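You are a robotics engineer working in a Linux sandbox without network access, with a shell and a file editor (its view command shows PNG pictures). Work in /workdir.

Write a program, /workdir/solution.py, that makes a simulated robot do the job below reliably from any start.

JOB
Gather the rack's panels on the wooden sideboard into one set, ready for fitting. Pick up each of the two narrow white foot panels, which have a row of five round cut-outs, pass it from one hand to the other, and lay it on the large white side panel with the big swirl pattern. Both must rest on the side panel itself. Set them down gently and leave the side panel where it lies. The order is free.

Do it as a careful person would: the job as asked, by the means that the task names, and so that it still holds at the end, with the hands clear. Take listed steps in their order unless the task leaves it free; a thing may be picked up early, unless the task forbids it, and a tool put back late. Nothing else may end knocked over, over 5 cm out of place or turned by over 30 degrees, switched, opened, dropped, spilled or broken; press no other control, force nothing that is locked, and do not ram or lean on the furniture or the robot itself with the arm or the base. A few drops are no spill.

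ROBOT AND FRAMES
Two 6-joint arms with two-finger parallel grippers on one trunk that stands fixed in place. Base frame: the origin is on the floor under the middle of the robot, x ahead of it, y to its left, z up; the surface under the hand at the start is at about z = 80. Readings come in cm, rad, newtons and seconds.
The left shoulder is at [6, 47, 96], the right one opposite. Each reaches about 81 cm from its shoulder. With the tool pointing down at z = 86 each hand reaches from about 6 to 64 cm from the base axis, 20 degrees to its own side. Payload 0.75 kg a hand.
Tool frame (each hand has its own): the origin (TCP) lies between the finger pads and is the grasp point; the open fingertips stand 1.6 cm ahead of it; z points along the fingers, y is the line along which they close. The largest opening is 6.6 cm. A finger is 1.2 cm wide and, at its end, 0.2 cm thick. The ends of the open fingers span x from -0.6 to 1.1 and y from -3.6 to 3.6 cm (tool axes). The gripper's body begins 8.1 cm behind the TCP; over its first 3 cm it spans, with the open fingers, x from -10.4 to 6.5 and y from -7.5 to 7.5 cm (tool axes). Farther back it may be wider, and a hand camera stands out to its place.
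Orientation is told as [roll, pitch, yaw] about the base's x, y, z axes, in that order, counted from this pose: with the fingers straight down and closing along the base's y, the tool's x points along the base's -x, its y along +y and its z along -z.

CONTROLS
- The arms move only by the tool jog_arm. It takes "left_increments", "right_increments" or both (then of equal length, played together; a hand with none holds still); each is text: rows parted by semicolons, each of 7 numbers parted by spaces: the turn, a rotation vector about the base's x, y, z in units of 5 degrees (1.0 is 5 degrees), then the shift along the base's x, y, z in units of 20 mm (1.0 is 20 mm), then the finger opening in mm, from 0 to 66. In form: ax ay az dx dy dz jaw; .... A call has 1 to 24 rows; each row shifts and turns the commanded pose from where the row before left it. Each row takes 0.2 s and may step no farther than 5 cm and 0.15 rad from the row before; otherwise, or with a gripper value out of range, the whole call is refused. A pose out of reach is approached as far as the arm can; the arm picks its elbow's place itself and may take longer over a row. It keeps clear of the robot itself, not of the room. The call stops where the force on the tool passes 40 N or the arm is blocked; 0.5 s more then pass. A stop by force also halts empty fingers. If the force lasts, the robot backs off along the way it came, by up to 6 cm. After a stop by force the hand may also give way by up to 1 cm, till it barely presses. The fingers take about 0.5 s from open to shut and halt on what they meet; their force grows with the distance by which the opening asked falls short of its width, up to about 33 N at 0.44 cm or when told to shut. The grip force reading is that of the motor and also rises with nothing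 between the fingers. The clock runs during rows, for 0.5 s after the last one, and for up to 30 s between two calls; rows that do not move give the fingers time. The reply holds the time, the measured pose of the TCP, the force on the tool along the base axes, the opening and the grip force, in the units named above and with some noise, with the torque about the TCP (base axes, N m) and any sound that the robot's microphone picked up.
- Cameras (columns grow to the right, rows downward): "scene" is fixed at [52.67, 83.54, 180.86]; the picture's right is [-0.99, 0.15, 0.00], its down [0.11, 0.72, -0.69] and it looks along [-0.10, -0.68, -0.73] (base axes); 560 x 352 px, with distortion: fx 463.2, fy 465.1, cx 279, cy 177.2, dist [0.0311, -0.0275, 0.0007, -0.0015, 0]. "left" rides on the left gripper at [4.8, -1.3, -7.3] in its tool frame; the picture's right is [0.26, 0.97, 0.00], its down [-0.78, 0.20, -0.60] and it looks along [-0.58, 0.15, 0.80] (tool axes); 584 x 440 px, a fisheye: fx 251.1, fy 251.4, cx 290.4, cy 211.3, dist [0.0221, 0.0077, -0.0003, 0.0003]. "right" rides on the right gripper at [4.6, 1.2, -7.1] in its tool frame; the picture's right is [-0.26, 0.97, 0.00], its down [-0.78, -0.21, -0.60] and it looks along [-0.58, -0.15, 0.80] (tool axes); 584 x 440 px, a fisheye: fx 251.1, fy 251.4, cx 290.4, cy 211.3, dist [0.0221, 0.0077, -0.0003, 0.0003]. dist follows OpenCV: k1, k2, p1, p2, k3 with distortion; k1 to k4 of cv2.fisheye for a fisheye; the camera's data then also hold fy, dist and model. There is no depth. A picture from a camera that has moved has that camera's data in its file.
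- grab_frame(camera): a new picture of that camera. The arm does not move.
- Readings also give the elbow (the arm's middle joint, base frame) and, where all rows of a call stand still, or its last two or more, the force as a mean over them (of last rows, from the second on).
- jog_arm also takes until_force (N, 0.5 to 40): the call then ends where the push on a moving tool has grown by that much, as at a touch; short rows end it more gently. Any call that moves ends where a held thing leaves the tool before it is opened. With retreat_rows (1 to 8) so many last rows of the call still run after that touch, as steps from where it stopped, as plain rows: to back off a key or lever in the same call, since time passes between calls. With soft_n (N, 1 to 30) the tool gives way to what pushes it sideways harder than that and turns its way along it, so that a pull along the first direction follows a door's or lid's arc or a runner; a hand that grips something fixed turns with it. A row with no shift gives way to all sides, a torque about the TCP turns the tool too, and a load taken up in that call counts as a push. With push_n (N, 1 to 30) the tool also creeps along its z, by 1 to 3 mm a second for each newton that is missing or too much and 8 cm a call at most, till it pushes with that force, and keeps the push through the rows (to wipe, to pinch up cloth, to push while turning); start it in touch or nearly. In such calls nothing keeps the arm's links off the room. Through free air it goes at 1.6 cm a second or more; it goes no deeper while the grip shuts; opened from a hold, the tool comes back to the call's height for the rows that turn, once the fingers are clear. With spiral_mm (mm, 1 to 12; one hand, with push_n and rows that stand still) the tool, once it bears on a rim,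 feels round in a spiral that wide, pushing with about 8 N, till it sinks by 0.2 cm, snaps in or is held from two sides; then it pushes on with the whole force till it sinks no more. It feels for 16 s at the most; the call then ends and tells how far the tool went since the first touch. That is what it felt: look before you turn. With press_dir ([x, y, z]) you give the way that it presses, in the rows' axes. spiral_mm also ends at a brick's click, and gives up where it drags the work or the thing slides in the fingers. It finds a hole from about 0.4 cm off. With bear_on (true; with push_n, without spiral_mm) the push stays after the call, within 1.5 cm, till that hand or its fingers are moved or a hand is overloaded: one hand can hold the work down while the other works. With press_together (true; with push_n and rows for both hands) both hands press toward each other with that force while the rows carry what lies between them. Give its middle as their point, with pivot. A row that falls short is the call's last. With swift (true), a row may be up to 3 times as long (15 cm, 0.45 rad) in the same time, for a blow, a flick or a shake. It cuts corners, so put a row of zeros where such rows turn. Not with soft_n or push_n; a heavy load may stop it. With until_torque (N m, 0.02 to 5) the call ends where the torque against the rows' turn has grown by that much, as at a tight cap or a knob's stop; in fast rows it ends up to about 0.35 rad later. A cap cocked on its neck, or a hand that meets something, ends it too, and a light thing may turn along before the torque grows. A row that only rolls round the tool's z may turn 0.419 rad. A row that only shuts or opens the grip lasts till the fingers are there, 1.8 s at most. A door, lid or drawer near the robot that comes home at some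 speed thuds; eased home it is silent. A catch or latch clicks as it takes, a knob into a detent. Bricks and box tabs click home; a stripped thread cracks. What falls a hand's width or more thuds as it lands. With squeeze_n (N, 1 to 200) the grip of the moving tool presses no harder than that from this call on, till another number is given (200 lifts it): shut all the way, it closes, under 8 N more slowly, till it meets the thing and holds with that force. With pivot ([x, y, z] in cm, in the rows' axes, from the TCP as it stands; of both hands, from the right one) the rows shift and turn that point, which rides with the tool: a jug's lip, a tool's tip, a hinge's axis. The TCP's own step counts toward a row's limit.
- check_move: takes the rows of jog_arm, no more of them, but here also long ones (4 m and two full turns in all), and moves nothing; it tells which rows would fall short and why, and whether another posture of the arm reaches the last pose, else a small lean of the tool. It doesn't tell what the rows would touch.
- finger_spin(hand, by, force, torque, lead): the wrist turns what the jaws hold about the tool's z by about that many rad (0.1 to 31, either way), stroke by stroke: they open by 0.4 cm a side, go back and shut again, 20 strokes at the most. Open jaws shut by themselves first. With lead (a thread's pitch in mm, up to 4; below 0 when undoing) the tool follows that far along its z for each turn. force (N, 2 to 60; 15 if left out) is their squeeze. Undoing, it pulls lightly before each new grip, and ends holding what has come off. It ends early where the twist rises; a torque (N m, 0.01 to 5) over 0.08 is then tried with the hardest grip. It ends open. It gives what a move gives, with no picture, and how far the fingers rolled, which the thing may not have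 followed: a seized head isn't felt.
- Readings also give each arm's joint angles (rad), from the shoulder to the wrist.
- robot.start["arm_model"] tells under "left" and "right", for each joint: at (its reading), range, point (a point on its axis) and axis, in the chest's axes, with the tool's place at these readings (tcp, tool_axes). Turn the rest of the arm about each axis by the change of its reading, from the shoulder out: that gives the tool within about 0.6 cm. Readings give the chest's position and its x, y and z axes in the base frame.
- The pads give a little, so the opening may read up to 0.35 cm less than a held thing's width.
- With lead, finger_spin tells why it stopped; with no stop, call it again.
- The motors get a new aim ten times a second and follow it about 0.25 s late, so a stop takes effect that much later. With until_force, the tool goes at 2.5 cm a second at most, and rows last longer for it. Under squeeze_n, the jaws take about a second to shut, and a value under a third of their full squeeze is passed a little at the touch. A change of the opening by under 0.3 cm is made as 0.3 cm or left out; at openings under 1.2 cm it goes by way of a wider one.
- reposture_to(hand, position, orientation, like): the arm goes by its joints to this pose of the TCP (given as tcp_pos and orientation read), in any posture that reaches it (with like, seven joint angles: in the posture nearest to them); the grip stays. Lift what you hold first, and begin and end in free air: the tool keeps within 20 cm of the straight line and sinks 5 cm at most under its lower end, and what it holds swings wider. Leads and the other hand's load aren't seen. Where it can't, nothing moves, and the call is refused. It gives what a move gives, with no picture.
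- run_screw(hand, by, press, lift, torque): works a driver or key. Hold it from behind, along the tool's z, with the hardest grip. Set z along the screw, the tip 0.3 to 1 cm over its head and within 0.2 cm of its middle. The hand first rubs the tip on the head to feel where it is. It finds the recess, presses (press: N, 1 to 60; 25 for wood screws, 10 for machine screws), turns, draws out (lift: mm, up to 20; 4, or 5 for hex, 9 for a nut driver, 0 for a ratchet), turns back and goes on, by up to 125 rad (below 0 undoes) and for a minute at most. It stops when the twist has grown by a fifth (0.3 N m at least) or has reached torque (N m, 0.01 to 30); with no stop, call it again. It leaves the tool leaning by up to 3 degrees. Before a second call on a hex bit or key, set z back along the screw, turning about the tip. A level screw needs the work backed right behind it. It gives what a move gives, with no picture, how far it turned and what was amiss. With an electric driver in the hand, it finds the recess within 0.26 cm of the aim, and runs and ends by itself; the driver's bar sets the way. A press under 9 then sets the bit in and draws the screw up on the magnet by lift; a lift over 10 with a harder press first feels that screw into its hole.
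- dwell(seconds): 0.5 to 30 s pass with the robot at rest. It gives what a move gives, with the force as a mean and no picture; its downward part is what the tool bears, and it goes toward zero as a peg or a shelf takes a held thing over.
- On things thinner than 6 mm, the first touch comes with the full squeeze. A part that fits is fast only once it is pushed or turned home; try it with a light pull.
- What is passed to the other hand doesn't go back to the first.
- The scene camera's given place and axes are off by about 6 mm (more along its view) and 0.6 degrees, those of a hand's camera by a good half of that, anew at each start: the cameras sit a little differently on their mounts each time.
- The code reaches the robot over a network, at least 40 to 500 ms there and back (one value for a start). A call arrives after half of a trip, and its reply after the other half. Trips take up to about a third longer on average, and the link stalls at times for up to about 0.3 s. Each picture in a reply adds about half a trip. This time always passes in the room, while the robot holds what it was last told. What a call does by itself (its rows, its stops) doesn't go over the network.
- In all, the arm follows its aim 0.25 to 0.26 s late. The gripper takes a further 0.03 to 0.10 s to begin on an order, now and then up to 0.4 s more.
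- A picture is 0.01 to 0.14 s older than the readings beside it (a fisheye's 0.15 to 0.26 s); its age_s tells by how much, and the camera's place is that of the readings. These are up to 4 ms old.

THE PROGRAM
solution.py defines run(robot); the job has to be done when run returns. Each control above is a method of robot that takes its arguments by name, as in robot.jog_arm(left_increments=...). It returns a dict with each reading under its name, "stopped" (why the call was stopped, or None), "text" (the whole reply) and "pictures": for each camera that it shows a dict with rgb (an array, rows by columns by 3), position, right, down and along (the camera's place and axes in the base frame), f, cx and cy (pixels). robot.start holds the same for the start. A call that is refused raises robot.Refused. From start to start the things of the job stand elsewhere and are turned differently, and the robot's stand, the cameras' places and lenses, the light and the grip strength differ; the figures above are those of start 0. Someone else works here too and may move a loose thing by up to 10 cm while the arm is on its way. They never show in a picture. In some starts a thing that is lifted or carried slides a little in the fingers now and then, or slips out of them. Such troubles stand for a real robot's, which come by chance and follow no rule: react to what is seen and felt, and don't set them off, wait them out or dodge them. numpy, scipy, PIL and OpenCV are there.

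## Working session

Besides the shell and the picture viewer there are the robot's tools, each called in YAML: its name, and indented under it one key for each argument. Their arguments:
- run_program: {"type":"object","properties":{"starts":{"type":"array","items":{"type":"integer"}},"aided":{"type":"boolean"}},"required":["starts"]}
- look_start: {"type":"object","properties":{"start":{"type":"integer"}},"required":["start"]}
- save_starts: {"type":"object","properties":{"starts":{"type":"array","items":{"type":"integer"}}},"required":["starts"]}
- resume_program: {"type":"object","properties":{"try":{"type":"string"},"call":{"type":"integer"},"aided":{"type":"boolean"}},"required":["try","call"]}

Start 0 reads:
t: 0.0
left_tcp_pos: [32.75, 71.78, 106.51]
left_orientation: [-0.025, 0.03, 0.002]
left_ft_force: [-0.2, 0.0, 0.6]
left_torque: [0.03, -0.02, -0.03]
left_width: 6.59
left_gripper_force: 0.1
left_joint angles: [-0.745, 0.042, 0.0, 1.503, -0.003, 1.635, -0.745]
left_elbow: [11.29, 51.91, 125.7]
right_tcp_pos: [33.61, -10.91, 102.98]
right_orientation: [-0.009, 0.005, 0.002]
right_ft_force: [-0.5, -0.8, -0.1]
right_torque: [-0.03, 0.01, -0.01]
right_width: 6.59
right_gripper_force: 0.0
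right_joint angles: [0.918, 0.34, 0.0, 1.208, 0.0, 1.604, 0.915]
right_elbow: [15.5, -34.61, 122.3]
chest position: [0.01, 0.01, 95.99]
chest axes: [[1.0, 0.0004, 0.0], [-0.0004, 1.0, 0.0], [0.0, 0.0, 1.0]]
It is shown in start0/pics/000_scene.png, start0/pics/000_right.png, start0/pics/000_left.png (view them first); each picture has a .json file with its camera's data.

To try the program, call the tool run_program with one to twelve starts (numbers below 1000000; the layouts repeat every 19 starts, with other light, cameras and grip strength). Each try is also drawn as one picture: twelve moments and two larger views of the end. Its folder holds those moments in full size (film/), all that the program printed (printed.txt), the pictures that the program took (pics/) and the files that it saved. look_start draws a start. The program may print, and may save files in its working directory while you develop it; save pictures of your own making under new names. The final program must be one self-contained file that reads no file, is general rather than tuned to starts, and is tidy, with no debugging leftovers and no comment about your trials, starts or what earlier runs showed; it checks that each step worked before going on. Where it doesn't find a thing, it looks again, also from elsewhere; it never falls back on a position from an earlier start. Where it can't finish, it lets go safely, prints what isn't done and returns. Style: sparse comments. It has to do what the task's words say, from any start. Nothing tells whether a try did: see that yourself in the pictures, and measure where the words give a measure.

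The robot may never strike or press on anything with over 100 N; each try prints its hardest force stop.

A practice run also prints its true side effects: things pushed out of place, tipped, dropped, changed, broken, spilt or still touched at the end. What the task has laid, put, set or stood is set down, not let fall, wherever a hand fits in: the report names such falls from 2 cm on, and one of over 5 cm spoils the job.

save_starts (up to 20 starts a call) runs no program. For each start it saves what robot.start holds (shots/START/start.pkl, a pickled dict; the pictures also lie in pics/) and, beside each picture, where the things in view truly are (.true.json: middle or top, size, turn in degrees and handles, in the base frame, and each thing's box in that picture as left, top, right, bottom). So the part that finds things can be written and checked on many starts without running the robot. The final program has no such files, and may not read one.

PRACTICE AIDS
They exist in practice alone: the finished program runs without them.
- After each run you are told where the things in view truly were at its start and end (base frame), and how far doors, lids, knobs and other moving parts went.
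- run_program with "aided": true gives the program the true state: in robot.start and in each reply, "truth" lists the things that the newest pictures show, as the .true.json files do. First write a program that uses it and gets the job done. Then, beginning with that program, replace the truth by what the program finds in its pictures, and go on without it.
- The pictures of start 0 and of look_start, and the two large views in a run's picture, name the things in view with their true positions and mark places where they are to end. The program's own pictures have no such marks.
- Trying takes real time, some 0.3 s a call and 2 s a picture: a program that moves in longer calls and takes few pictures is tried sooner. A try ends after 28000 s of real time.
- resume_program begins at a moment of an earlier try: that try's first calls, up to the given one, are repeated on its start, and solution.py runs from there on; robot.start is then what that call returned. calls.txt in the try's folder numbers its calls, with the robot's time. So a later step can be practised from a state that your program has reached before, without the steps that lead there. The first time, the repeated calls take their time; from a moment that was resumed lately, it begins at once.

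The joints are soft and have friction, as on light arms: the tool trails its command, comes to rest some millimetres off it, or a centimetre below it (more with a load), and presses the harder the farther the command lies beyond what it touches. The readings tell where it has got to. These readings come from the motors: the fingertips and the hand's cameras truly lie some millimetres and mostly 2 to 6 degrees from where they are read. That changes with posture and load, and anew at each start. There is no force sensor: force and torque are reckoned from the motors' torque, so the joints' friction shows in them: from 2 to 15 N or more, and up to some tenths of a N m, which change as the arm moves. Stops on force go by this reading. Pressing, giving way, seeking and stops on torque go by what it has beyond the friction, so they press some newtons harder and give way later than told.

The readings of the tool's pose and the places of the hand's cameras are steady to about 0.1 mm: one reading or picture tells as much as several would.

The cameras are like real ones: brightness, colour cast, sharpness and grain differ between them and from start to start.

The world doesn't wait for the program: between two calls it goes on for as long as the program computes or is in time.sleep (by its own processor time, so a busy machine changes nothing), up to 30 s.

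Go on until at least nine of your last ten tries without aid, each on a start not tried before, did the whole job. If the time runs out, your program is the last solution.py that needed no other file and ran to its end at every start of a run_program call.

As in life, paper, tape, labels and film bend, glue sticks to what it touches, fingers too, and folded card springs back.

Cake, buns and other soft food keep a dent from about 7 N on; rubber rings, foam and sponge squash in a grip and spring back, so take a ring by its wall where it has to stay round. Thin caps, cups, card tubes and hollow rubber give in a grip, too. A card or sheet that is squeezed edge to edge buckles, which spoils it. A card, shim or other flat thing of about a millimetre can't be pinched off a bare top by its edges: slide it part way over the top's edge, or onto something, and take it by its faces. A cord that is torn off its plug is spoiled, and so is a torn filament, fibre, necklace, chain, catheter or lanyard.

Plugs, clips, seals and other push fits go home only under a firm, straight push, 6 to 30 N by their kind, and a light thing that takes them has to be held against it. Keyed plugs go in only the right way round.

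```bash
cd /workdir && ls -laR . | head -50 && cat start0/pics/*.json && nproc && python3 -c "import cv2, scipy, numpy; print(cv2.__version__, scipy.__version__, numpy.__version__)"
```

```text
.:
total 16
drwxr-xr-x  4 agent agent 4096 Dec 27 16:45 .
drwxr-xr-x 22 root  root  4096 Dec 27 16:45 ..
drwxr-xr-x  2 agent agent 4096 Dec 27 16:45 pics
drwxr-xr-x  3 agent agent 4096 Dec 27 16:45 start0

./pics:
total 8
drwxr-xr-x 2 agent agent 4096 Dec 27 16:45 .
drwxr-xr-x 4 agent agent 4096 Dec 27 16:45 ..

./start0:
total 12
drwxr-xr-x 3 agent agent 4096 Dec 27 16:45 .
drwxr-xr-x 4 agent agent 4096 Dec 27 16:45 ..
drwxr-xr-x 2 agent agent 4096 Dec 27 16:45 pics

./start0/pics:
total 980
drwxr-xr-x 2 agent agent   4096 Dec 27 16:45 .
drwxr-xr-x 3 agent agent   4096 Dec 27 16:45 ..
-rw-r--r-- 1 agent agent    272 Jan  1  1970 000_left.json
-rw-r--r-- 1 agent agent 354796 Jan  1  1970 000_left.png
-rw-r--r-- 1 agent agent    270 Jan  1  1970 000_right.json
-rw-r--r-- 1 agent agent 354562 Jan  1  1970 000_right.png
-rw-r--r-- 1 agent agent    274 Jan  1  1970 000_scene.json
-rw-r--r-- 1 agent agent 267705 Jan  1  1970 000_scene.png
{"position": [28.17, 70.61, 113.98], "right": [-0.2574, 0.9662, -0.0168], "down": [0.792, 0.2209, 0.5691], "along": [0.5535, 0.1332, -0.8221], "f": 251.1, "cx": 290.4, "cy": 211.3, "fy": 251.4, "dist": [0.0221, 0.0077, -0.0003, 0.0003], "model": "fisheye", "age_s": 0.218}{"position": [29.0, -9.63, 110.15], "right": [0.2544, 0.967, -0.01], "down": [0.7783, -0.1985, 0.5957], "along": [0.5742, -0.1594, -0.8031], "f": 251.1, "cx": 290.4, "cy": 211.3, "fy": 251.4, "dist": [0.0221, 0.0077, -0.0003, 0.0003], "model": "fisheye", "age_s": 0.158}{"position": [52.67, 83.54, 180.86], "right": [-0.9885, 0.1514, 0.0], "down": [0.1101, 0.719, -0.6862], "along": [-0.1039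, -0.6783, -0.7274], "f": 463.2, "cx": 279.0, "cy": 177.2, "fy": 465.1, "dist": [0.0311, -0.0275, 0.0007, -0.0015, 0], "model": "radial", "age_s": 0.026}2
4.12.0 1.16.1 2.3.5
```

View /workdir/start0/pics/000_scene.png

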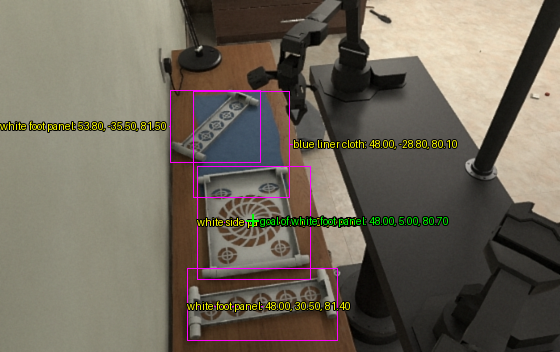

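View /workdir/start0/pics/000_right.png

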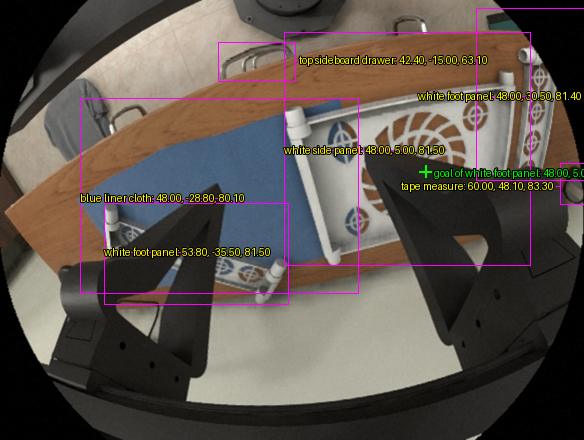

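View /workdir/start0/pics/000_left.png

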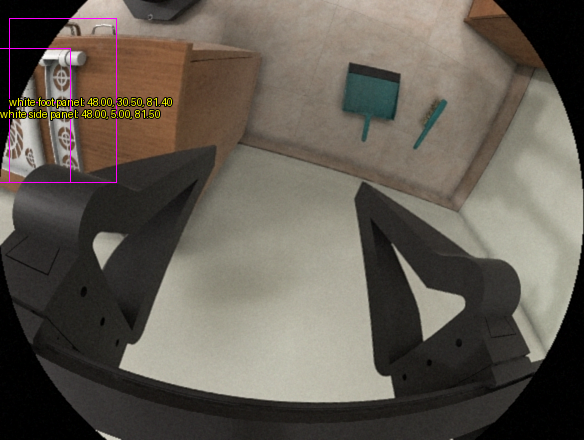

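save_starts:
  starts: [0,1,2,3,4,5,6,7,8,9,10,11,12,13,14,15,16,17,18]

```text
shots/0: start.pkl, pics/000_scene.true.json, pics/000_right.true.json, pics/000_left.true.json
shots/1: start.pkl, pics/000_scene.true.json, pics/000_right.true.json, pics/000_left.true.json
shots/2: start.pkl, pics/000_scene.true.json, pics/000_right.true.json, pics/000_left.true.json
shots/3: start.pkl, pics/000_scene.true.json, pics/000_right.true.json, pics/000_left.true.json
shots/4: start.pkl, pics/000_scene.true.json, pics/000_right.true.json, pics/000_left.true.json
shots/5: start.pkl, pics/000_scene.true.json, pics/000_right.true.json, pics/000_left.true.json
shots/6: start.pkl, pics/000_scene.true.json, pics/000_right.true.json, pics/000_left.true.json
shots/7: start.pkl, pics/000_scene.true.json, pics/000_right.true.json, pics/000_left.true.json
shots/8: start.pkl, pics/000_scene.true.json, pics/000_right.true.json, pics/000_left.true.json
shots/9: start.pkl, pics/000_scene.true.json, pics/000_right.true.json, pics/000_left.true.json
shots/10: start.pkl, pics/000_scene.true.json, pics/000_right.true.json, pics/000_left.true.json
shots/11: start.pkl, pics/000_scene.true.json, pics/000_right.true.json, pics/000_left.true.json
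shots/12: start.pkl, pics/000_scene.true.json, pics/000_right.true.json, pics/000_left.true.json
shots/13: start.pkl, pics/000_scene.true.json, pics/000_right.true.json, pics/000_left.true.json
shots/14: start.pkl, pics/000_scene.true.json, pics/000_right.true.json, pics/000_left.true.json
shots/15: start.pkl, pics/000_scene.true.json, pics/000_right.true.json, pics/000_left.true.json
shots/16: start.pkl, pics/000_scene.true.json, pics/000_right.true.json, pics/000_left.true.json
shots/17: start.pkl, pics/000_scene.true.json, pics/000_right.true.json, pics/000_left.true.json
shots/18: start.pkl, pics/000_scene.true.json, pics/000_right.true.json, pics/000_left.true.json
```

```bash
cd /workdir && ls shots/0 shots/0/pics && cat shots/0/pics/000_scene.true.json && python3 -c "
import pickle,pprint
d=pickle.load(open('shots/0/start.pkl','rb'))
for k,v in d.items():
    if k=='pictures':
        for c,p in v.items():
            print(c,{a:(b if a!='rgb' else b.shape) for a,b in p.items()})
    else:
        print(k); pprint.pprint(v,width=200)
"
```

```text
shots/0:
pics
start.pkl

shots/0/pics:
000_left.json
000_left.png
000_left.true.json
000_right.json
000_right.png
000_right.true.json
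000_scene.json
000_scene.png
000_scene.true.json
{"time_s": 0.0, "things": [{"name": "white foot panel", "centre": [48.0, 30.5, 81.4], "size": [12.3, 34.0, 2.8], "yaw": 90.0, "tilt": 0, "foot_top_z": [80.0, 82.8], "box": [187, 268, 337, 340]}, {"name": "white side panel", "centre": [48.0, 5.0, 81.5], "size": [26.6, 34.0, 2.8], "yaw": -180.0, "tilt": 0, "foot_top_z": [80.0, 83.0], "box": [197, 166, 310, 279]}, {"name": "white foot panel", "centre": [53.8, -35.5, 81.5], "size": [12.3, 34.0, 2.8], "yaw": 141.0, "tilt": 0, "foot_top_z": [80.1, 83.0], "box": [170, 90, 260, 162]}, {"name": "blue liner cloth", "centre": [48.0, -28.8, 80.1], "corners": [[35.1, -4.6, 80.1], [35.5, -52.6, 80.1], [61.2, -53.7, 80.1], [60.8, -5.6, 80.1]], "top_z": 80.2, "own_corners": [[61.2, -53.7, 80.1], [60.8, -5.6, 80.1], [35.1, -4.6, 80.1], [35.5, -52.6, 80.1]], "lies_open": 1.0, "box": [193, 91, 289, 197]}, {"name": "top sideboard drawer", "centre": [42.4, -15.0, 63.1], "handles": [[26.1, -15.0, 66.0]], "moves": "slides", "axis": [-1.0, 0.0, 0.0], "now": 0.0, "shut_open": [0.0, 28.8]}, {"name": "tape measure", "centre": [60.0, 48.1, 83.3], "size": [7.2, 3.2, 6.7], "yaw": -180.0, "tilt": 1, "foot_top_z": [80.0, 86.7]}]}stopped
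None
text
('t: 0.0\n'
 'left_tcp_pos: [32.75, 71.78, 106.51]\n'
 'left_orientation: [-0.025, 0.03, 0.002]\n'
 'left_ft_force: [-0.2, 0.0, 0.6]\n'
 'left_torque: [0.03, -0.02, -0.03]\n'
 'left_width: 6.59\n'
 'left_gripper_force: 0.1\n'
 'left_joint angles: [-0.745, 0.042, 0.0, 1.503, -0.003, 1.635, -0.745]\n'
 'left_elbow: [11.29, 51.91, 125.7]\n'
 'right_tcp_pos: [33.61, -10.91, 102.98]\n'
 'right_orientation: [-0.009, 0.005, 0.002]\n'
 'right_ft_force: [-0.5, -0.8, -0.1]\n'
 'right_torque: [-0.03, 0.01, -0.01]\n'
 'right_width: 6.59\n'
 'right_gripper_force: 0.0\n'
 'right_joint angles: [0.918, 0.34, 0.0, 1.208, 0.0, 1.604, 0.915]\n'
 'right_elbow: [15.5, -34.61, 122.3]\n'
 'chest position: [0.01, 0.01, 95.99]\n'
 'chest axes: [[1.0, 0.0004, 0.0], [-0.0004, 1.0, 0.0], [0.0, 0.0, 1.0]]')
t
0.0
left_tcp_pos
[32.75, 71.78, 106.51]
left_orientation
[-0.025, 0.03, 0.002]
left_ft_force
[-0.2, 0.0, 0.6]
left_torque
[0.03, -0.02, -0.03]
left_width
6.59
left_gripper_force
0.1
left_joint angles
[-0.745, 0.042, 0.0, 1.503, -0.003, 1.635, -0.745]
left_elbow
[11.29, 51.91, 125.7]
right_tcp_pos
[33.61, -10.91, 102.98]
right_orientation
[-0.009, 0.005, 0.002]
right_ft_force
[-0.5, -0.8, -0.1]
right_torque
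[-0.03, 0.01, -0.01]
right_width
6.59
right_gripper_force
0.0
right_joint angles
[0.918, 0.34, 0.0, 1.208, 0.0, 1.604, 0.915]
right_elbow
[15.5, -34.61, 122.3]
chest position
[0.01, 0.01, 95.99]
chest axes
[[1.0, 0.0004, 0.0], [-0.0004, 1.0, 0.0], [0.0, 0.0, 1.0]]
scene {'position': array([ 52.67,  83.54, 180.86]), 'right': array([-0.9885,  0.1514,  0.    ]), 'down': array([ 0.1101,  0.719 , -0.6862]), 'along': array([-0.1039, -0.6783, -0.7274]), 'f': 463.2, 'cx': 279.0, 'cy': 177.2, 'fy': 465.1, 'dist': array([ 0.0311, -0.0275,  0.0007, -0.0015,  0.    ]), 'model': 'radial', 'age_s': 0.026, 'rgb': (352, 560, 3)}
right {'position': array([ 29.  ,  -9.63, 110.15]), 'right': array([ 0.2544,  0.967 , -0.01  ]), 'down': array([ 0.7783, -0.1985,  0.5957]), 'along': array([ 0.5742, -0.1594, -0.8031]), 'f': 251.1, 'cx': 290.4, 'cy': 211.3, 'fy': 251.4, 'dist': array([ 0.0221,  0.0077, -0.0003,  0.0003]), 'model': 'fisheye', 'age_s': 0.158, 'rgb': (440, 584, 3)}
left {'position': array([ 28.17,  70.61, 113.98]), 'right': array([-0.2574,  0.9662, -0.0168]), 'down': array([0.792 , 0.2209, 0.5691]), 'along': array([ 0.5535,  0.1332, -0.8221]), 'f': 251.1, 'cx': 290.4, 'cy': 211.3, 'fy': 251.4, 'dist': array([ 0.0221,  0.0077, -0.0003,  0.0003]), 'model': 'fisheye', 'age_s': 0.218, 'rgb': (440, 584, 3)}
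arm_model
{'left': {'at': [-0.74526, 0.04276, 0.0, 1.5029, -0.00297, 1.6345, -0.74543],
          'axis': [[0.0, 0.0, -1.0], [-0.6782, 0.7349, 0.0], [0.0, 0.0, 0.0], [-0.6782, 0.7349, 0.0], [-0.7346, -0.678, -0.0251], [-0.6783, 0.7348, 0.003], [0.0304, 0.024, 0.9992]],
          'point': [[6.0, 47.0, -4.8], [6.0, 47.0, 0.0], [6.0, 47.0, 0.0], [11.31, 51.9, 29.72], [26.01, 65.46, 30.22], [33.35, 72.24, 30.47], [33.03, 71.99, 20.0]],
          'range': [[-3.05433, 3.05433], [-1.81514, 1.22173], [0.0, 0.0], [0.03491, 3.10669], [-3.05433, 3.05433], [-1.8326, 2.19911], [-3.05433, 3.05433]],
          'slides': [False, False, False, False, False, False, False],
          'tcp': [32.75, 71.76, 10.51],
          'tool_axes': [[-0.9996, -0.0006, 0.0297], [-0.0013, 0.9997, -0.024], [-0.0296, -0.024, -0.9993]]},
 'right': {'at': [0.91769, 0.34104, 0.0, 1.20742, -0.00052, 1.60378, 0.91543],
           'axis': [[0.0, 0.0, 1.0], [-0.7942, 0.6077, 0.0], [0.0, 0.0, 0.0], [-0.7942, 0.6077, 0.0], [0.6075, 0.794, 0.0225], [-0.7942, 0.6077, -0.0006], [-0.006, -0.0087, -0.9999]],
           'point': [[6.0, -47.0, -4.81], [6.0, -47.0, 0.0], [6.0, -47.0, 0.0], [15.51, -34.58, 26.28], [27.66, -18.7, 26.73], [33.73, -10.76, 26.96], [33.67, -10.85, 16.48]],
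           'range': [[-3.05433, 3.05433], [-1.81514, 1.22173], [0.0, 0.0], [0.03491, 3.10669], [-3.05433, 3.05433], [-1.8326, 2.19911], [-3.05433, 3.05433]],
           'slides': [False, False, False, False, False, False, False],
           'tcp': [33.62, -10.93, 6.98],
           'tool_axes': [[-1.0, -0.0014, 0.0052], [-0.0015, 1.0, -0.0087], [-0.0052, -0.0087, -0.9999]]}}
```

```bash
cd /workdir && mkdir -p tmp && python3 -c "
import pickle,numpy as np,cv2
ims=[]
for i in range(19):
    d=pickle.load(open(f'shots/{i}/start.pkl','rb'))
    im=d['pictures']['scene']['rgb'].copy()
    cv2.putText(im,str(i),(5,25),0,0.9,(255,0,0),2)
    ims.append(im)
ims.append(ims[0]*0)
for k in range(0,20,6):
    s=ims[k:k+6]
    while len(s)<6: s.append(ims[-1])
    m=np.vstack([np.hstack(s[0:3]),np.hstack(s[3:6])])
    cv2.imwrite(f'tmp/m{k//6}.png',m[:,:,::-1])
"
```

```text
(no output)
```

View /workdir/tmp/m0.png

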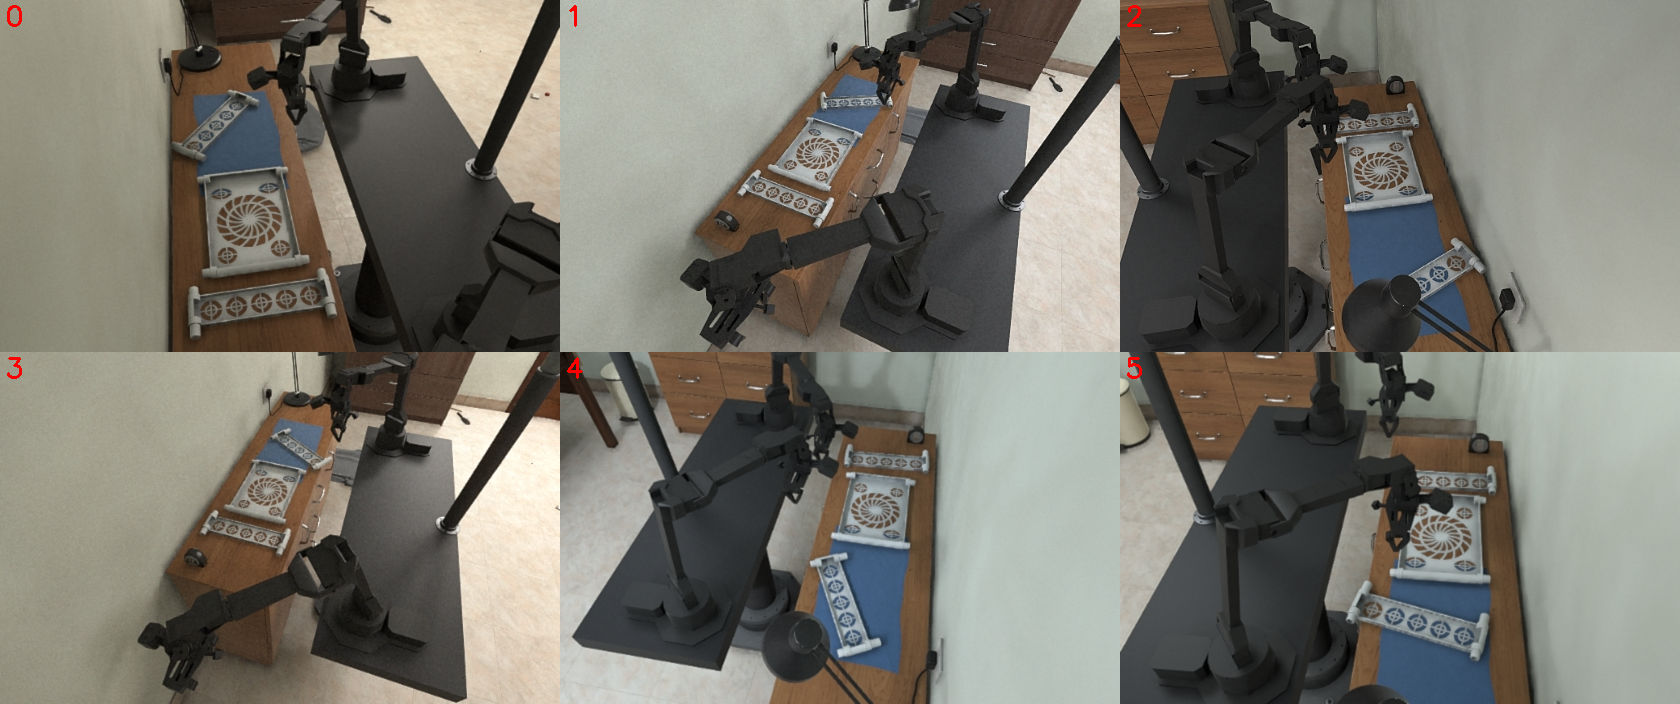

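View /workdir/tmp/m1.png

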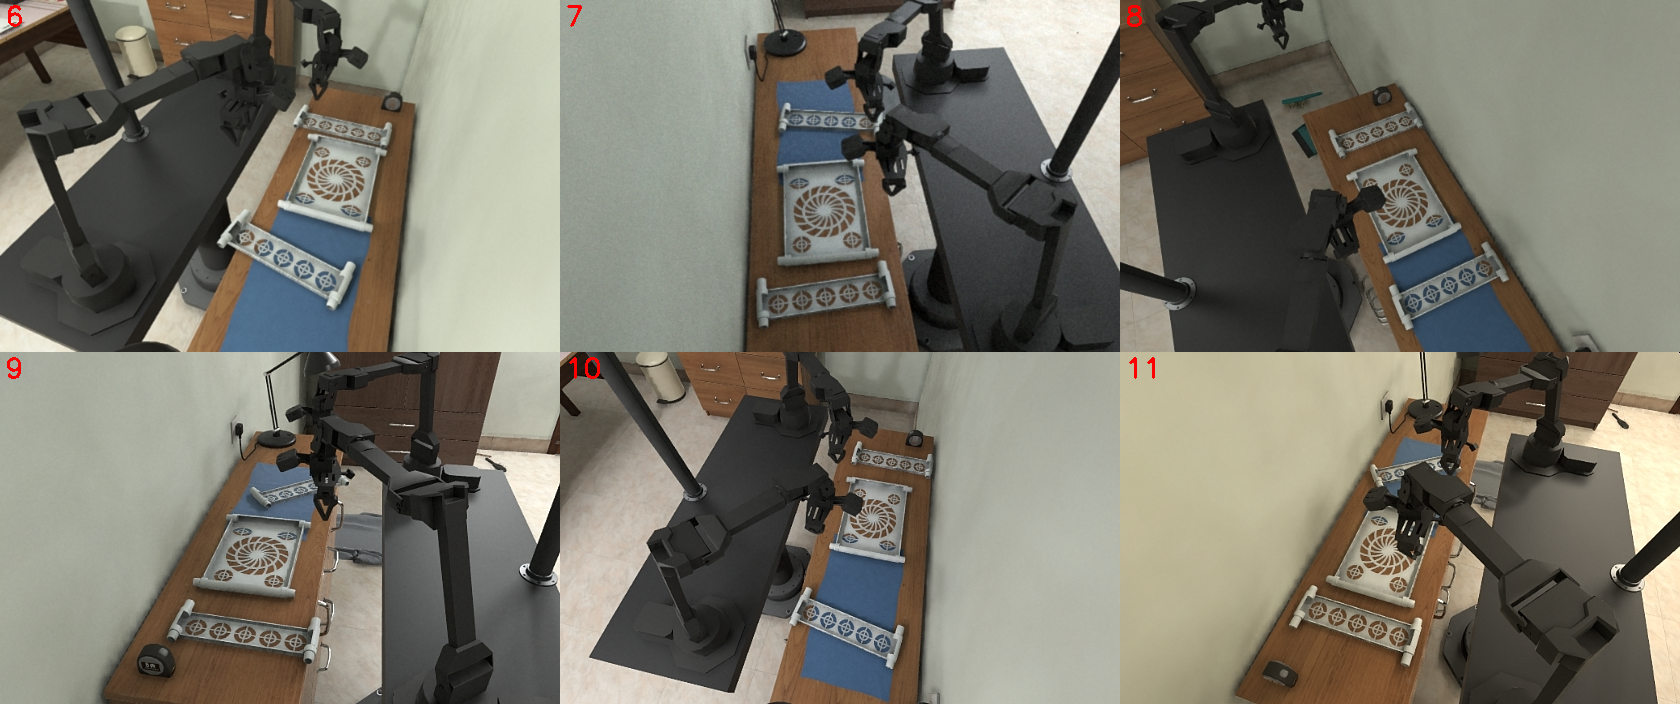

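View /workdir/tmp/m2.png

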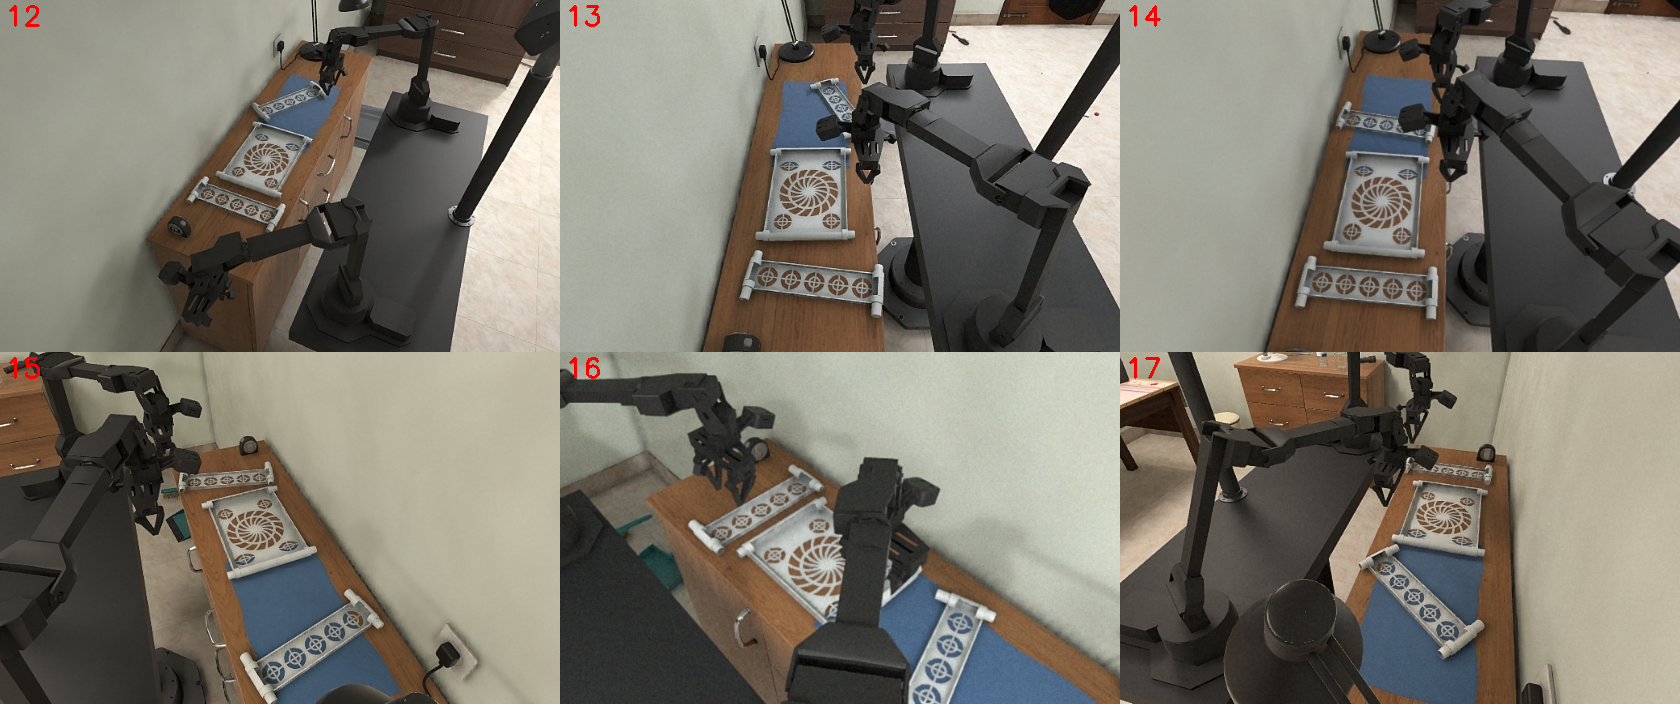

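```bash
cd /workdir && python3 -c "
import pickle,json
for i in range(19):
    d=pickle.load(open(f'shots/{i}/start.pkl','rb'))
    print(i,'L',d['left_tcp_pos'],'R',d['right_tcp_pos'],'chest',d['chest position'],'cam',d['pictures']['scene']['position'],d['pictures']['scene']['f'], d['arm_model']['left']['point'][1])
    seen=set()
    for c in ['scene','left','right']:
        for t in json.load(open(f'shots/{i}/pics/000_{c}.true.json'))['things']:
            k=(t['name'],tuple(t['centre']))
            if k in seen: continue
            seen.add(k)
            if 'drawer' in t['name'] and 'top' not in t['name']: continue
            print('    ',c[0],t['name'],t['centre'],t.get('size',''),t.get('yaw',''),t.get('tilt',''),t.get('foot_top_z',''))
"
```

```text
0 L [32.75, 71.78, 106.51] R [33.61, -10.91, 102.98] chest [0.01, 0.01, 95.99] cam [ 52.67  83.54 180.86] 463.2 [6.0, 47.0, 0.0]
     s white foot panel [48.0, 30.5, 81.4] [12.3, 34.0, 2.8] 90.0 0 [80.0, 82.8]
     s white side panel [48.0, 5.0, 81.5] [26.6, 34.0, 2.8] -180.0 0 [80.0, 83.0]
     s white foot panel [53.8, -35.5, 81.5] [12.3, 34.0, 2.8] 141.0 0 [80.1, 83.0]
     s blue liner cloth [48.0, -28.8, 80.1]    
     s top sideboard drawer [42.4, -15.0, 63.1]    
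     s tape measure [60.0, 48.1, 83.3] [7.2, 3.2, 6.7] -180.0 1 [80.0, 86.7]
1 L [32.35, 72.19, 105.03] R [32.24, -14.59, 101.25] chest [0.0, 0.0, 96.01] cam [  9.05  82.32 171.62] 304.9 [6.0, 47.0, 0.0]
     s white foot panel [53.0, 30.5, 81.4] [12.3, 34.0, 2.8] 90.0 0 [80.0, 82.8]
     s white side panel [53.0, 5.0, 81.5] [26.6, 34.0, 2.8] 180.0 0 [80.0, 83.0]
     s white foot panel [51.7, -33.2, 81.6] [12.3, 34.0, 2.8] -61.0 0 [80.1, 83.0]
     s blue liner cloth [53.0, -28.9, 80.1]    
     s top sideboard drawer [47.4, -15.0, 63.1]    
2 L [28.3, 6.17, 105.05] R [32.0, -15.19, 104.46] chest [-0.0, -0.01, 96.01] cam [  34.18 -109.49  185.57] 467.7 [6.0, 47.0, 0.0]
     s white foot panel [48.0, 25.5, 81.4] [12.3, 34.0, 2.8] 90.0 0 [80.0, 82.8]
     s white side panel [48.0, 0.0, 81.5] [26.6, 34.0, 2.8] -180.0 0 [80.0, 83.0]
     s white foot panel [52.0, -44.8, 81.5] [12.3, 34.0, 2.8] -65.0 0 [80.1, 83.0]
     s blue liner cloth [48.0, -33.9, 80.1]    
     s top sideboard drawer [42.4, -20.0, 63.1]    
3 L [41.7, 76.88, 96.43] R [27.0, -10.59, 107.1] chest [-0.0, -0.0, 95.99] cam [ 17.    90.74 172.46] 298.3 [6.0, 47.0, 0.0]
     s white foot panel [53.0, 25.5, 81.4] [12.3, 34.0, 2.8] 90.0 0 [80.0, 82.8]
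     s white side panel [53.0, 0.0, 81.5] [26.6, 34.0, 2.8] 180.0 0 [80.0, 83.0]
     s white foot panel [47.3, -33.1, 81.5] [12.3, 34.0, 2.8] -123.0 0 [80.1, 83.0]
     s tape measure [65.0, 43.0, 83.3] [7.2, 3.2, 6.7] 180.0 1 [80.0, 86.7]
     s blue liner cloth [53.0, -33.9, 80.1]    
4 L [33.42, 11.57, 97.78] R [31.7, -15.9, 105.78] chest [-0.0, -0.01, 96.0] cam [ 58.02 -96.76 189.44] 407.4 [6.0, 47.0, 0.0]
     s white foot panel [54.2, 32.9, 81.4] [12.3, 34.0, 2.8] 93.0 0 [80.0, 82.8]
     s white side panel [53.0, 5.0, 81.5] [26.6, 34.0, 2.8] 180.0 0 [80.0, 83.0]
     s white foot panel [47.7, -34.8, 81.5] [12.3, 34.0, 2.8] 27.0 0 [80.1, 83.0]
     s blue liner cloth [53.0, -28.9, 80.1]    
5 L [31.63, 15.97, 106.36] R [37.04, -19.41, 100.62] chest [0.0, 0.02, 96.0] cam [ 44.53 -93.89 179.53] 467.7 [6.0, 47.0, 0.0]
     s white foot panel [48.0, 25.5, 81.4] [12.3, 34.0, 2.8] 90.0 0 [80.0, 82.8]
     s white side panel [48.0, 0.0, 81.5] [26.6, 34.0, 2.8] 180.0 0 [80.0, 83.0]
     s white foot panel [43.0, -29.4, 81.5] [12.3, 34.0, 2.8] 76.0 0 [80.1, 83.0]
     s blue liner cloth [48.0, -33.9, 80.1]    
     s top sideboard drawer [42.4, -20.0, 63.1]    
6 L [37.57, 18.47, 101.61] R [26.63, -11.51, 106.49] chest [0.03, -0.0, 96.0] cam [ 53.72 -63.8  154.56] 323.2 [6.0, 47.0, 0.0]
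     s white foot panel [44.6, 30.2, 81.4] [12.3, 34.0, 2.8] 88.0 0 [80.0, 82.8]
     s white side panel [48.0, 5.0, 81.5] [26.6, 34.0, 2.8] -180.0 0 [80.0, 83.0]
     s white foot panel [41.5, -25.5, 81.5] [12.3, 34.0, 2.8] 78.0 0 [80.1, 83.0]
     s blue liner cloth [48.0, -28.9, 80.1]    
     s tape measure [60.0, 48.0, 83.3] [7.2, 3.2, 6.7] 180.0 1 [80.0, 86.7]
7 L [32.18, 14.84, 104.07] R [34.11, -9.55, 104.74] chest [0.0, 0.0, 96.01] cam [ 49.01  81.82 189.87] 467.7 [6.0, 47.0, 0.0]
     s white foot panel [49.5, 30.8, 81.4] [12.3, 34.0, 2.8] -87.0 0 [80.0, 82.8]
     s white side panel [48.0, 5.0, 81.5] [26.6, 34.0, 2.8] -180.0 0 [80.0, 83.0]
     s white foot panel [43.3, -30.5, 81.5] [12.3, 34.0, 2.8] 80.0 0 [80.1, 83.0]
     s blue liner cloth [48.0, -28.8, 80.1]    
     s top sideboard drawer [42.4, -15.0, 63.1]    
8 L [32.5, 71.63, 96.69] R [26.08, -12.72, 107.59] chest [-0.02, 0.01, 96.01] cam [ 27.87 -40.12 181.19] 328.1 [6.0, 47.0, 0.0]
     s white foot panel [52.1, 30.5, 81.4] [12.3, 34.0, 2.8] 90.0 0 [80.0, 82.8]
     s white side panel [48.0, 0.0, 81.5] [26.6, 34.0, 2.8] -180.0 0 [80.0, 83.0]
     s white foot panel [49.4, -29.7, 81.6] [12.3, 34.0, 2.8] 89.0 0 [80.2, 83.0]
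     s blue liner cloth [48.0, -33.9, 80.1]    
     s tape measure [60.0, 43.0, 83.3] [7.2, 3.2, 6.7] 180.0 1 [80.0, 86.7]
9 L [34.11, 9.68, 103.57] R [36.65, -20.16, 103.59] chest [-0.0, -0.01, 95.99] cam [ 26.87 103.39 161.28] 467.7 [6.0, 47.0, 0.0]
     s white foot panel [49.1, 29.7, 81.4] [12.3, 34.0, 2.8] -91.0 0 [80.0, 82.8]
     s white side panel [53.0, 0.0, 81.5] [26.6, 34.0, 2.8] -180.0 0 [80.0, 83.0]
     s white foot panel [46.4, -39.5, 81.5] [12.3, 34.0, 2.8] -51.0 0 [80.1, 83.0]
     s blue liner cloth [53.0, -33.8, 80.1]    
     s top sideboard drawer [47.4, -20.0, 63.1]    
10 L [33.05, 12.76, 103.66] R [32.83, -13.16, 101.58] chest [-0.01, -0.01, 95.99] cam [ 47.69 -55.86 173.66] 289.7 [6.0, 47.0, 0.0]
     s white foot panel [51.7, 35.4, 81.4] [12.3, 34.0, 2.8] 88.0 0 [80.0, 82.8]
     s white side panel [48.0, 5.0, 81.5] [26.6, 34.0, 2.8] 180.0 0 [80.0, 83.0]
     s white foot panel [45.8, -36.2, 81.6] [12.3, 34.0, 2.8] 80.0 0 [80.1, 83.0]
     s blue liner cloth [48.0, -28.8, 80.1]    
     s top sideboard drawer [42.4, -15.0, 63.1]    
11 L [35.92, 21.5, 104.58] R [34.3, -8.84, 103.75] chest [0.01, 0.0, 95.99] cam [ 26.16  63.2  163.48] 318.7 [6.0, 47.0, 0.0]
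     s white foot panel [48.0, 35.5, 81.4] [12.3, 34.0, 2.8] 90.0 0 [80.0, 82.8]
     s white side panel [48.0, 10.0, 81.5] [26.6, 34.0, 2.8] -180.0 0 [80.0, 83.0]
     s white foot panel [50.3, -28.8, 81.5] [12.3, 34.0, 2.8] 125.0 0 [80.1, 83.0]
     s blue liner cloth [48.0, -23.9, 80.1]    
     s top sideboard drawer [42.4, -10.0, 63.1]    
     s tape measure [60.0, 53.0, 83.3] [7.2, 3.2, 6.7] 180.0 1 [80.0, 86.7]
12 L [34.3, 69.76, 101.11] R [36.18, -20.97, 106.02] chest [0.01, 0.0, 96.0] cam [  2.9  103.73 197.49] 417.4 [6.0, 47.0, 0.0]
     s white foot panel [53.0, 25.5, 81.4] [12.3, 34.0, 2.8] 90.0 0 [80.0, 82.8]
     s white side panel [53.0, 0.0, 81.5] [26.6, 34.0, 2.8] -180.0 0 [80.0, 83.0]
     s white foot panel [58.2, -36.9, 81.5] [12.3, 34.0, 2.8] 146.0 0 [80.1, 83.0]
     s blue liner cloth [53.0, -33.9, 80.1]    
     s top sideboard drawer [47.4, -20.0, 63.1]    
     s tape measure [65.0, 43.0, 83.3] [7.2, 3.2, 6.7] 180.0 1 [80.0, 86.7]
13 L [32.3, 14.61, 101.4] R [31.51, -16.2, 107.51] chest [0.01, 0.01, 95.99] cam [ 38.63  66.3  159.89] 328.1 [6.0, 47.0, 0.0]
     s white foot panel [45.2, 33.7, 81.4] [12.3, 34.0, 2.8] 82.0 0 [80.0, 82.8]
     s white side panel [48.0, 5.0, 81.5] [26.6, 34.0, 2.8] -180.0 0 [80.0, 83.0]
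     s white foot panel [37.9, -34.9, 81.5] [12.3, 34.0, 2.8] 24.0 0 [80.1, 83.0]
     s blue liner cloth [48.0, -28.8, 80.1]    
14 L [31.12, 17.03, 108.42] R [33.5, -11.54, 104.67] chest [-0.0, -0.02, 95.99] cam [ 38.29  62.06 165.14] 335.7 [6.0, 47.0, 0.0]
     s white foot panel [48.0, 35.5, 81.4] [12.3, 34.0, 2.8] 90.0 0 [80.0, 82.8]
     s white side panel [48.0, 10.0, 81.5] [26.6, 34.0, 2.8] -180.0 0 [80.0, 83.0]
     s white foot panel [50.0, -21.5, 81.6] [12.3, 34.0, 2.8] -97.0 0 [80.1, 83.0]
     s blue liner cloth [48.0, -23.9, 80.1]    
     s top sideboard drawer [42.4, -10.0, 63.1]    
15 L [32.37, 14.5, 106.45] R [26.25, -12.39, 109.49] chest [0.0, 0.01, 96.0] cam [ 30.69 -72.34 159.58] 356.2 [6.0, 47.0, 0.0]
     s white foot panel [51.8, 33.6, 81.4] [12.3, 34.0, 2.8] 76.0 0 [80.0, 82.8]
     s white side panel [53.0, 5.0, 81.5] [26.6, 34.0, 2.8] -180.0 0 [80.0, 83.0]
     s white foot panel [53.5, -36.5, 81.6] [12.3, 34.0, 2.8] 102.0 0 [80.2, 83.0]
     s blue liner cloth [53.0, -28.9, 80.1]    
16 L [33.75, 10.64, 104.74] R [39.22, -22.39, 104.04] chest [-0.01, 0.0, 96.0] cam [  2.3  -52.39 162.43] 467.7 [6.0, 47.0, 0.0]
     s white foot panel [48.0, 25.5, 81.4] [12.3, 34.0, 2.8] 90.0 0 [80.0, 82.8]
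     s white side panel [48.0, 0.0, 81.5] [26.6, 34.0, 2.8] 180.0 0 [80.0, 83.0]
     s white foot panel [45.5, -33.3, 81.6] [12.3, 34.0, 2.8] 107.0 0 [80.1, 83.0]
     s blue liner cloth [48.0, -33.9, 80.1]    
     s top sideboard drawer [42.4, -20.0, 63.1]    
17 L [35.64, 21.85, 101.8] R [34.59, -7.35, 97.81] chest [0.0, -0.0, 96.0] cam [ 52.26 -75.74 146.34] 323.9 [6.0, 47.0, 0.0]
     s white foot panel [45.7, 39.4, 81.4] [12.3, 34.0, 2.8] -91.0 0 [80.0, 82.8]
     s white side panel [48.0, 10.0, 81.5] [26.6, 34.0, 2.8] -180.0 0 [80.0, 83.0]
     s white foot panel [45.3, -23.9, 81.5] [12.3, 34.0, 2.8] 51.0 0 [80.1, 83.0]
     s blue liner cloth [48.0, -23.8, 80.1]    
     s top sideboard drawer [42.4, -10.0, 63.1]    
     s tape measure [60.0, 53.0, 83.3] [7.2, 3.2, 6.7] 180.0 1 [80.0, 86.7]
18 L [40.63, 22.74, 101.05] R [33.75, -10.74, 97.86] chest [-0.0, 0.01, 96.01] cam [ 56.5  -64.64 170.8 ] 293.5 [6.0, 47.0, 0.0]
     s white foot panel [41.7, 36.7, 81.4] [12.3, 34.0, 2.8] -162.0 0 [80.0, 82.8]
     s white side panel [48.0, 0.0, 81.5] [26.6, 34.0, 2.8] -180.0 0 [80.0, 83.0]
     s white foot panel [51.7, -33.4, 81.5] [12.3, 34.0, 2.8] -108.0 0 [80.1, 83.0]
     s blue liner cloth [48.0, -33.8, 80.1]    
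     s tape measure [60.0, 43.1, 83.3] [7.2, 3.2, 6.7] -180.0 1 [80.0, 86.7]
     s top sideboard drawer [42.4, -20.0, 63.1]    
```

```bash
cd /workdir && python3 -c "
import pickle,numpy as np,cv2
def crop(i,c,x0,y0,x1,y1,s):
    d=pickle.load(open(f'shots/{i}/start.pkl','rb'))
    im=d['pictures'][c]['rgb'][y0:y1,x0:x1]
    return cv2.resize(im,None,fx=s,fy=s,interpolation=cv2.INTER_CUBIC)[:,:,::-1]
cv2.imwrite('tmp/a.png',crop(0,'scene',160,150,360,350,5))
cv2.imwrite('tmp/b.png',crop(9,'scene',140,130,340,330,5))
ims=[]
for i in [4,5,6,7,11,18]:
    d=pickle.load(open(f'shots/{i}/start.pkl','rb'))
    ims.append(d['pictures']['left']['rgb'][:,:,::-1])
cv2.imwrite('tmp/c.png',np.vstack([np.hstack(ims[:3]),np.hstack(ims[3:])]))
"
```

```text
(no output)
```

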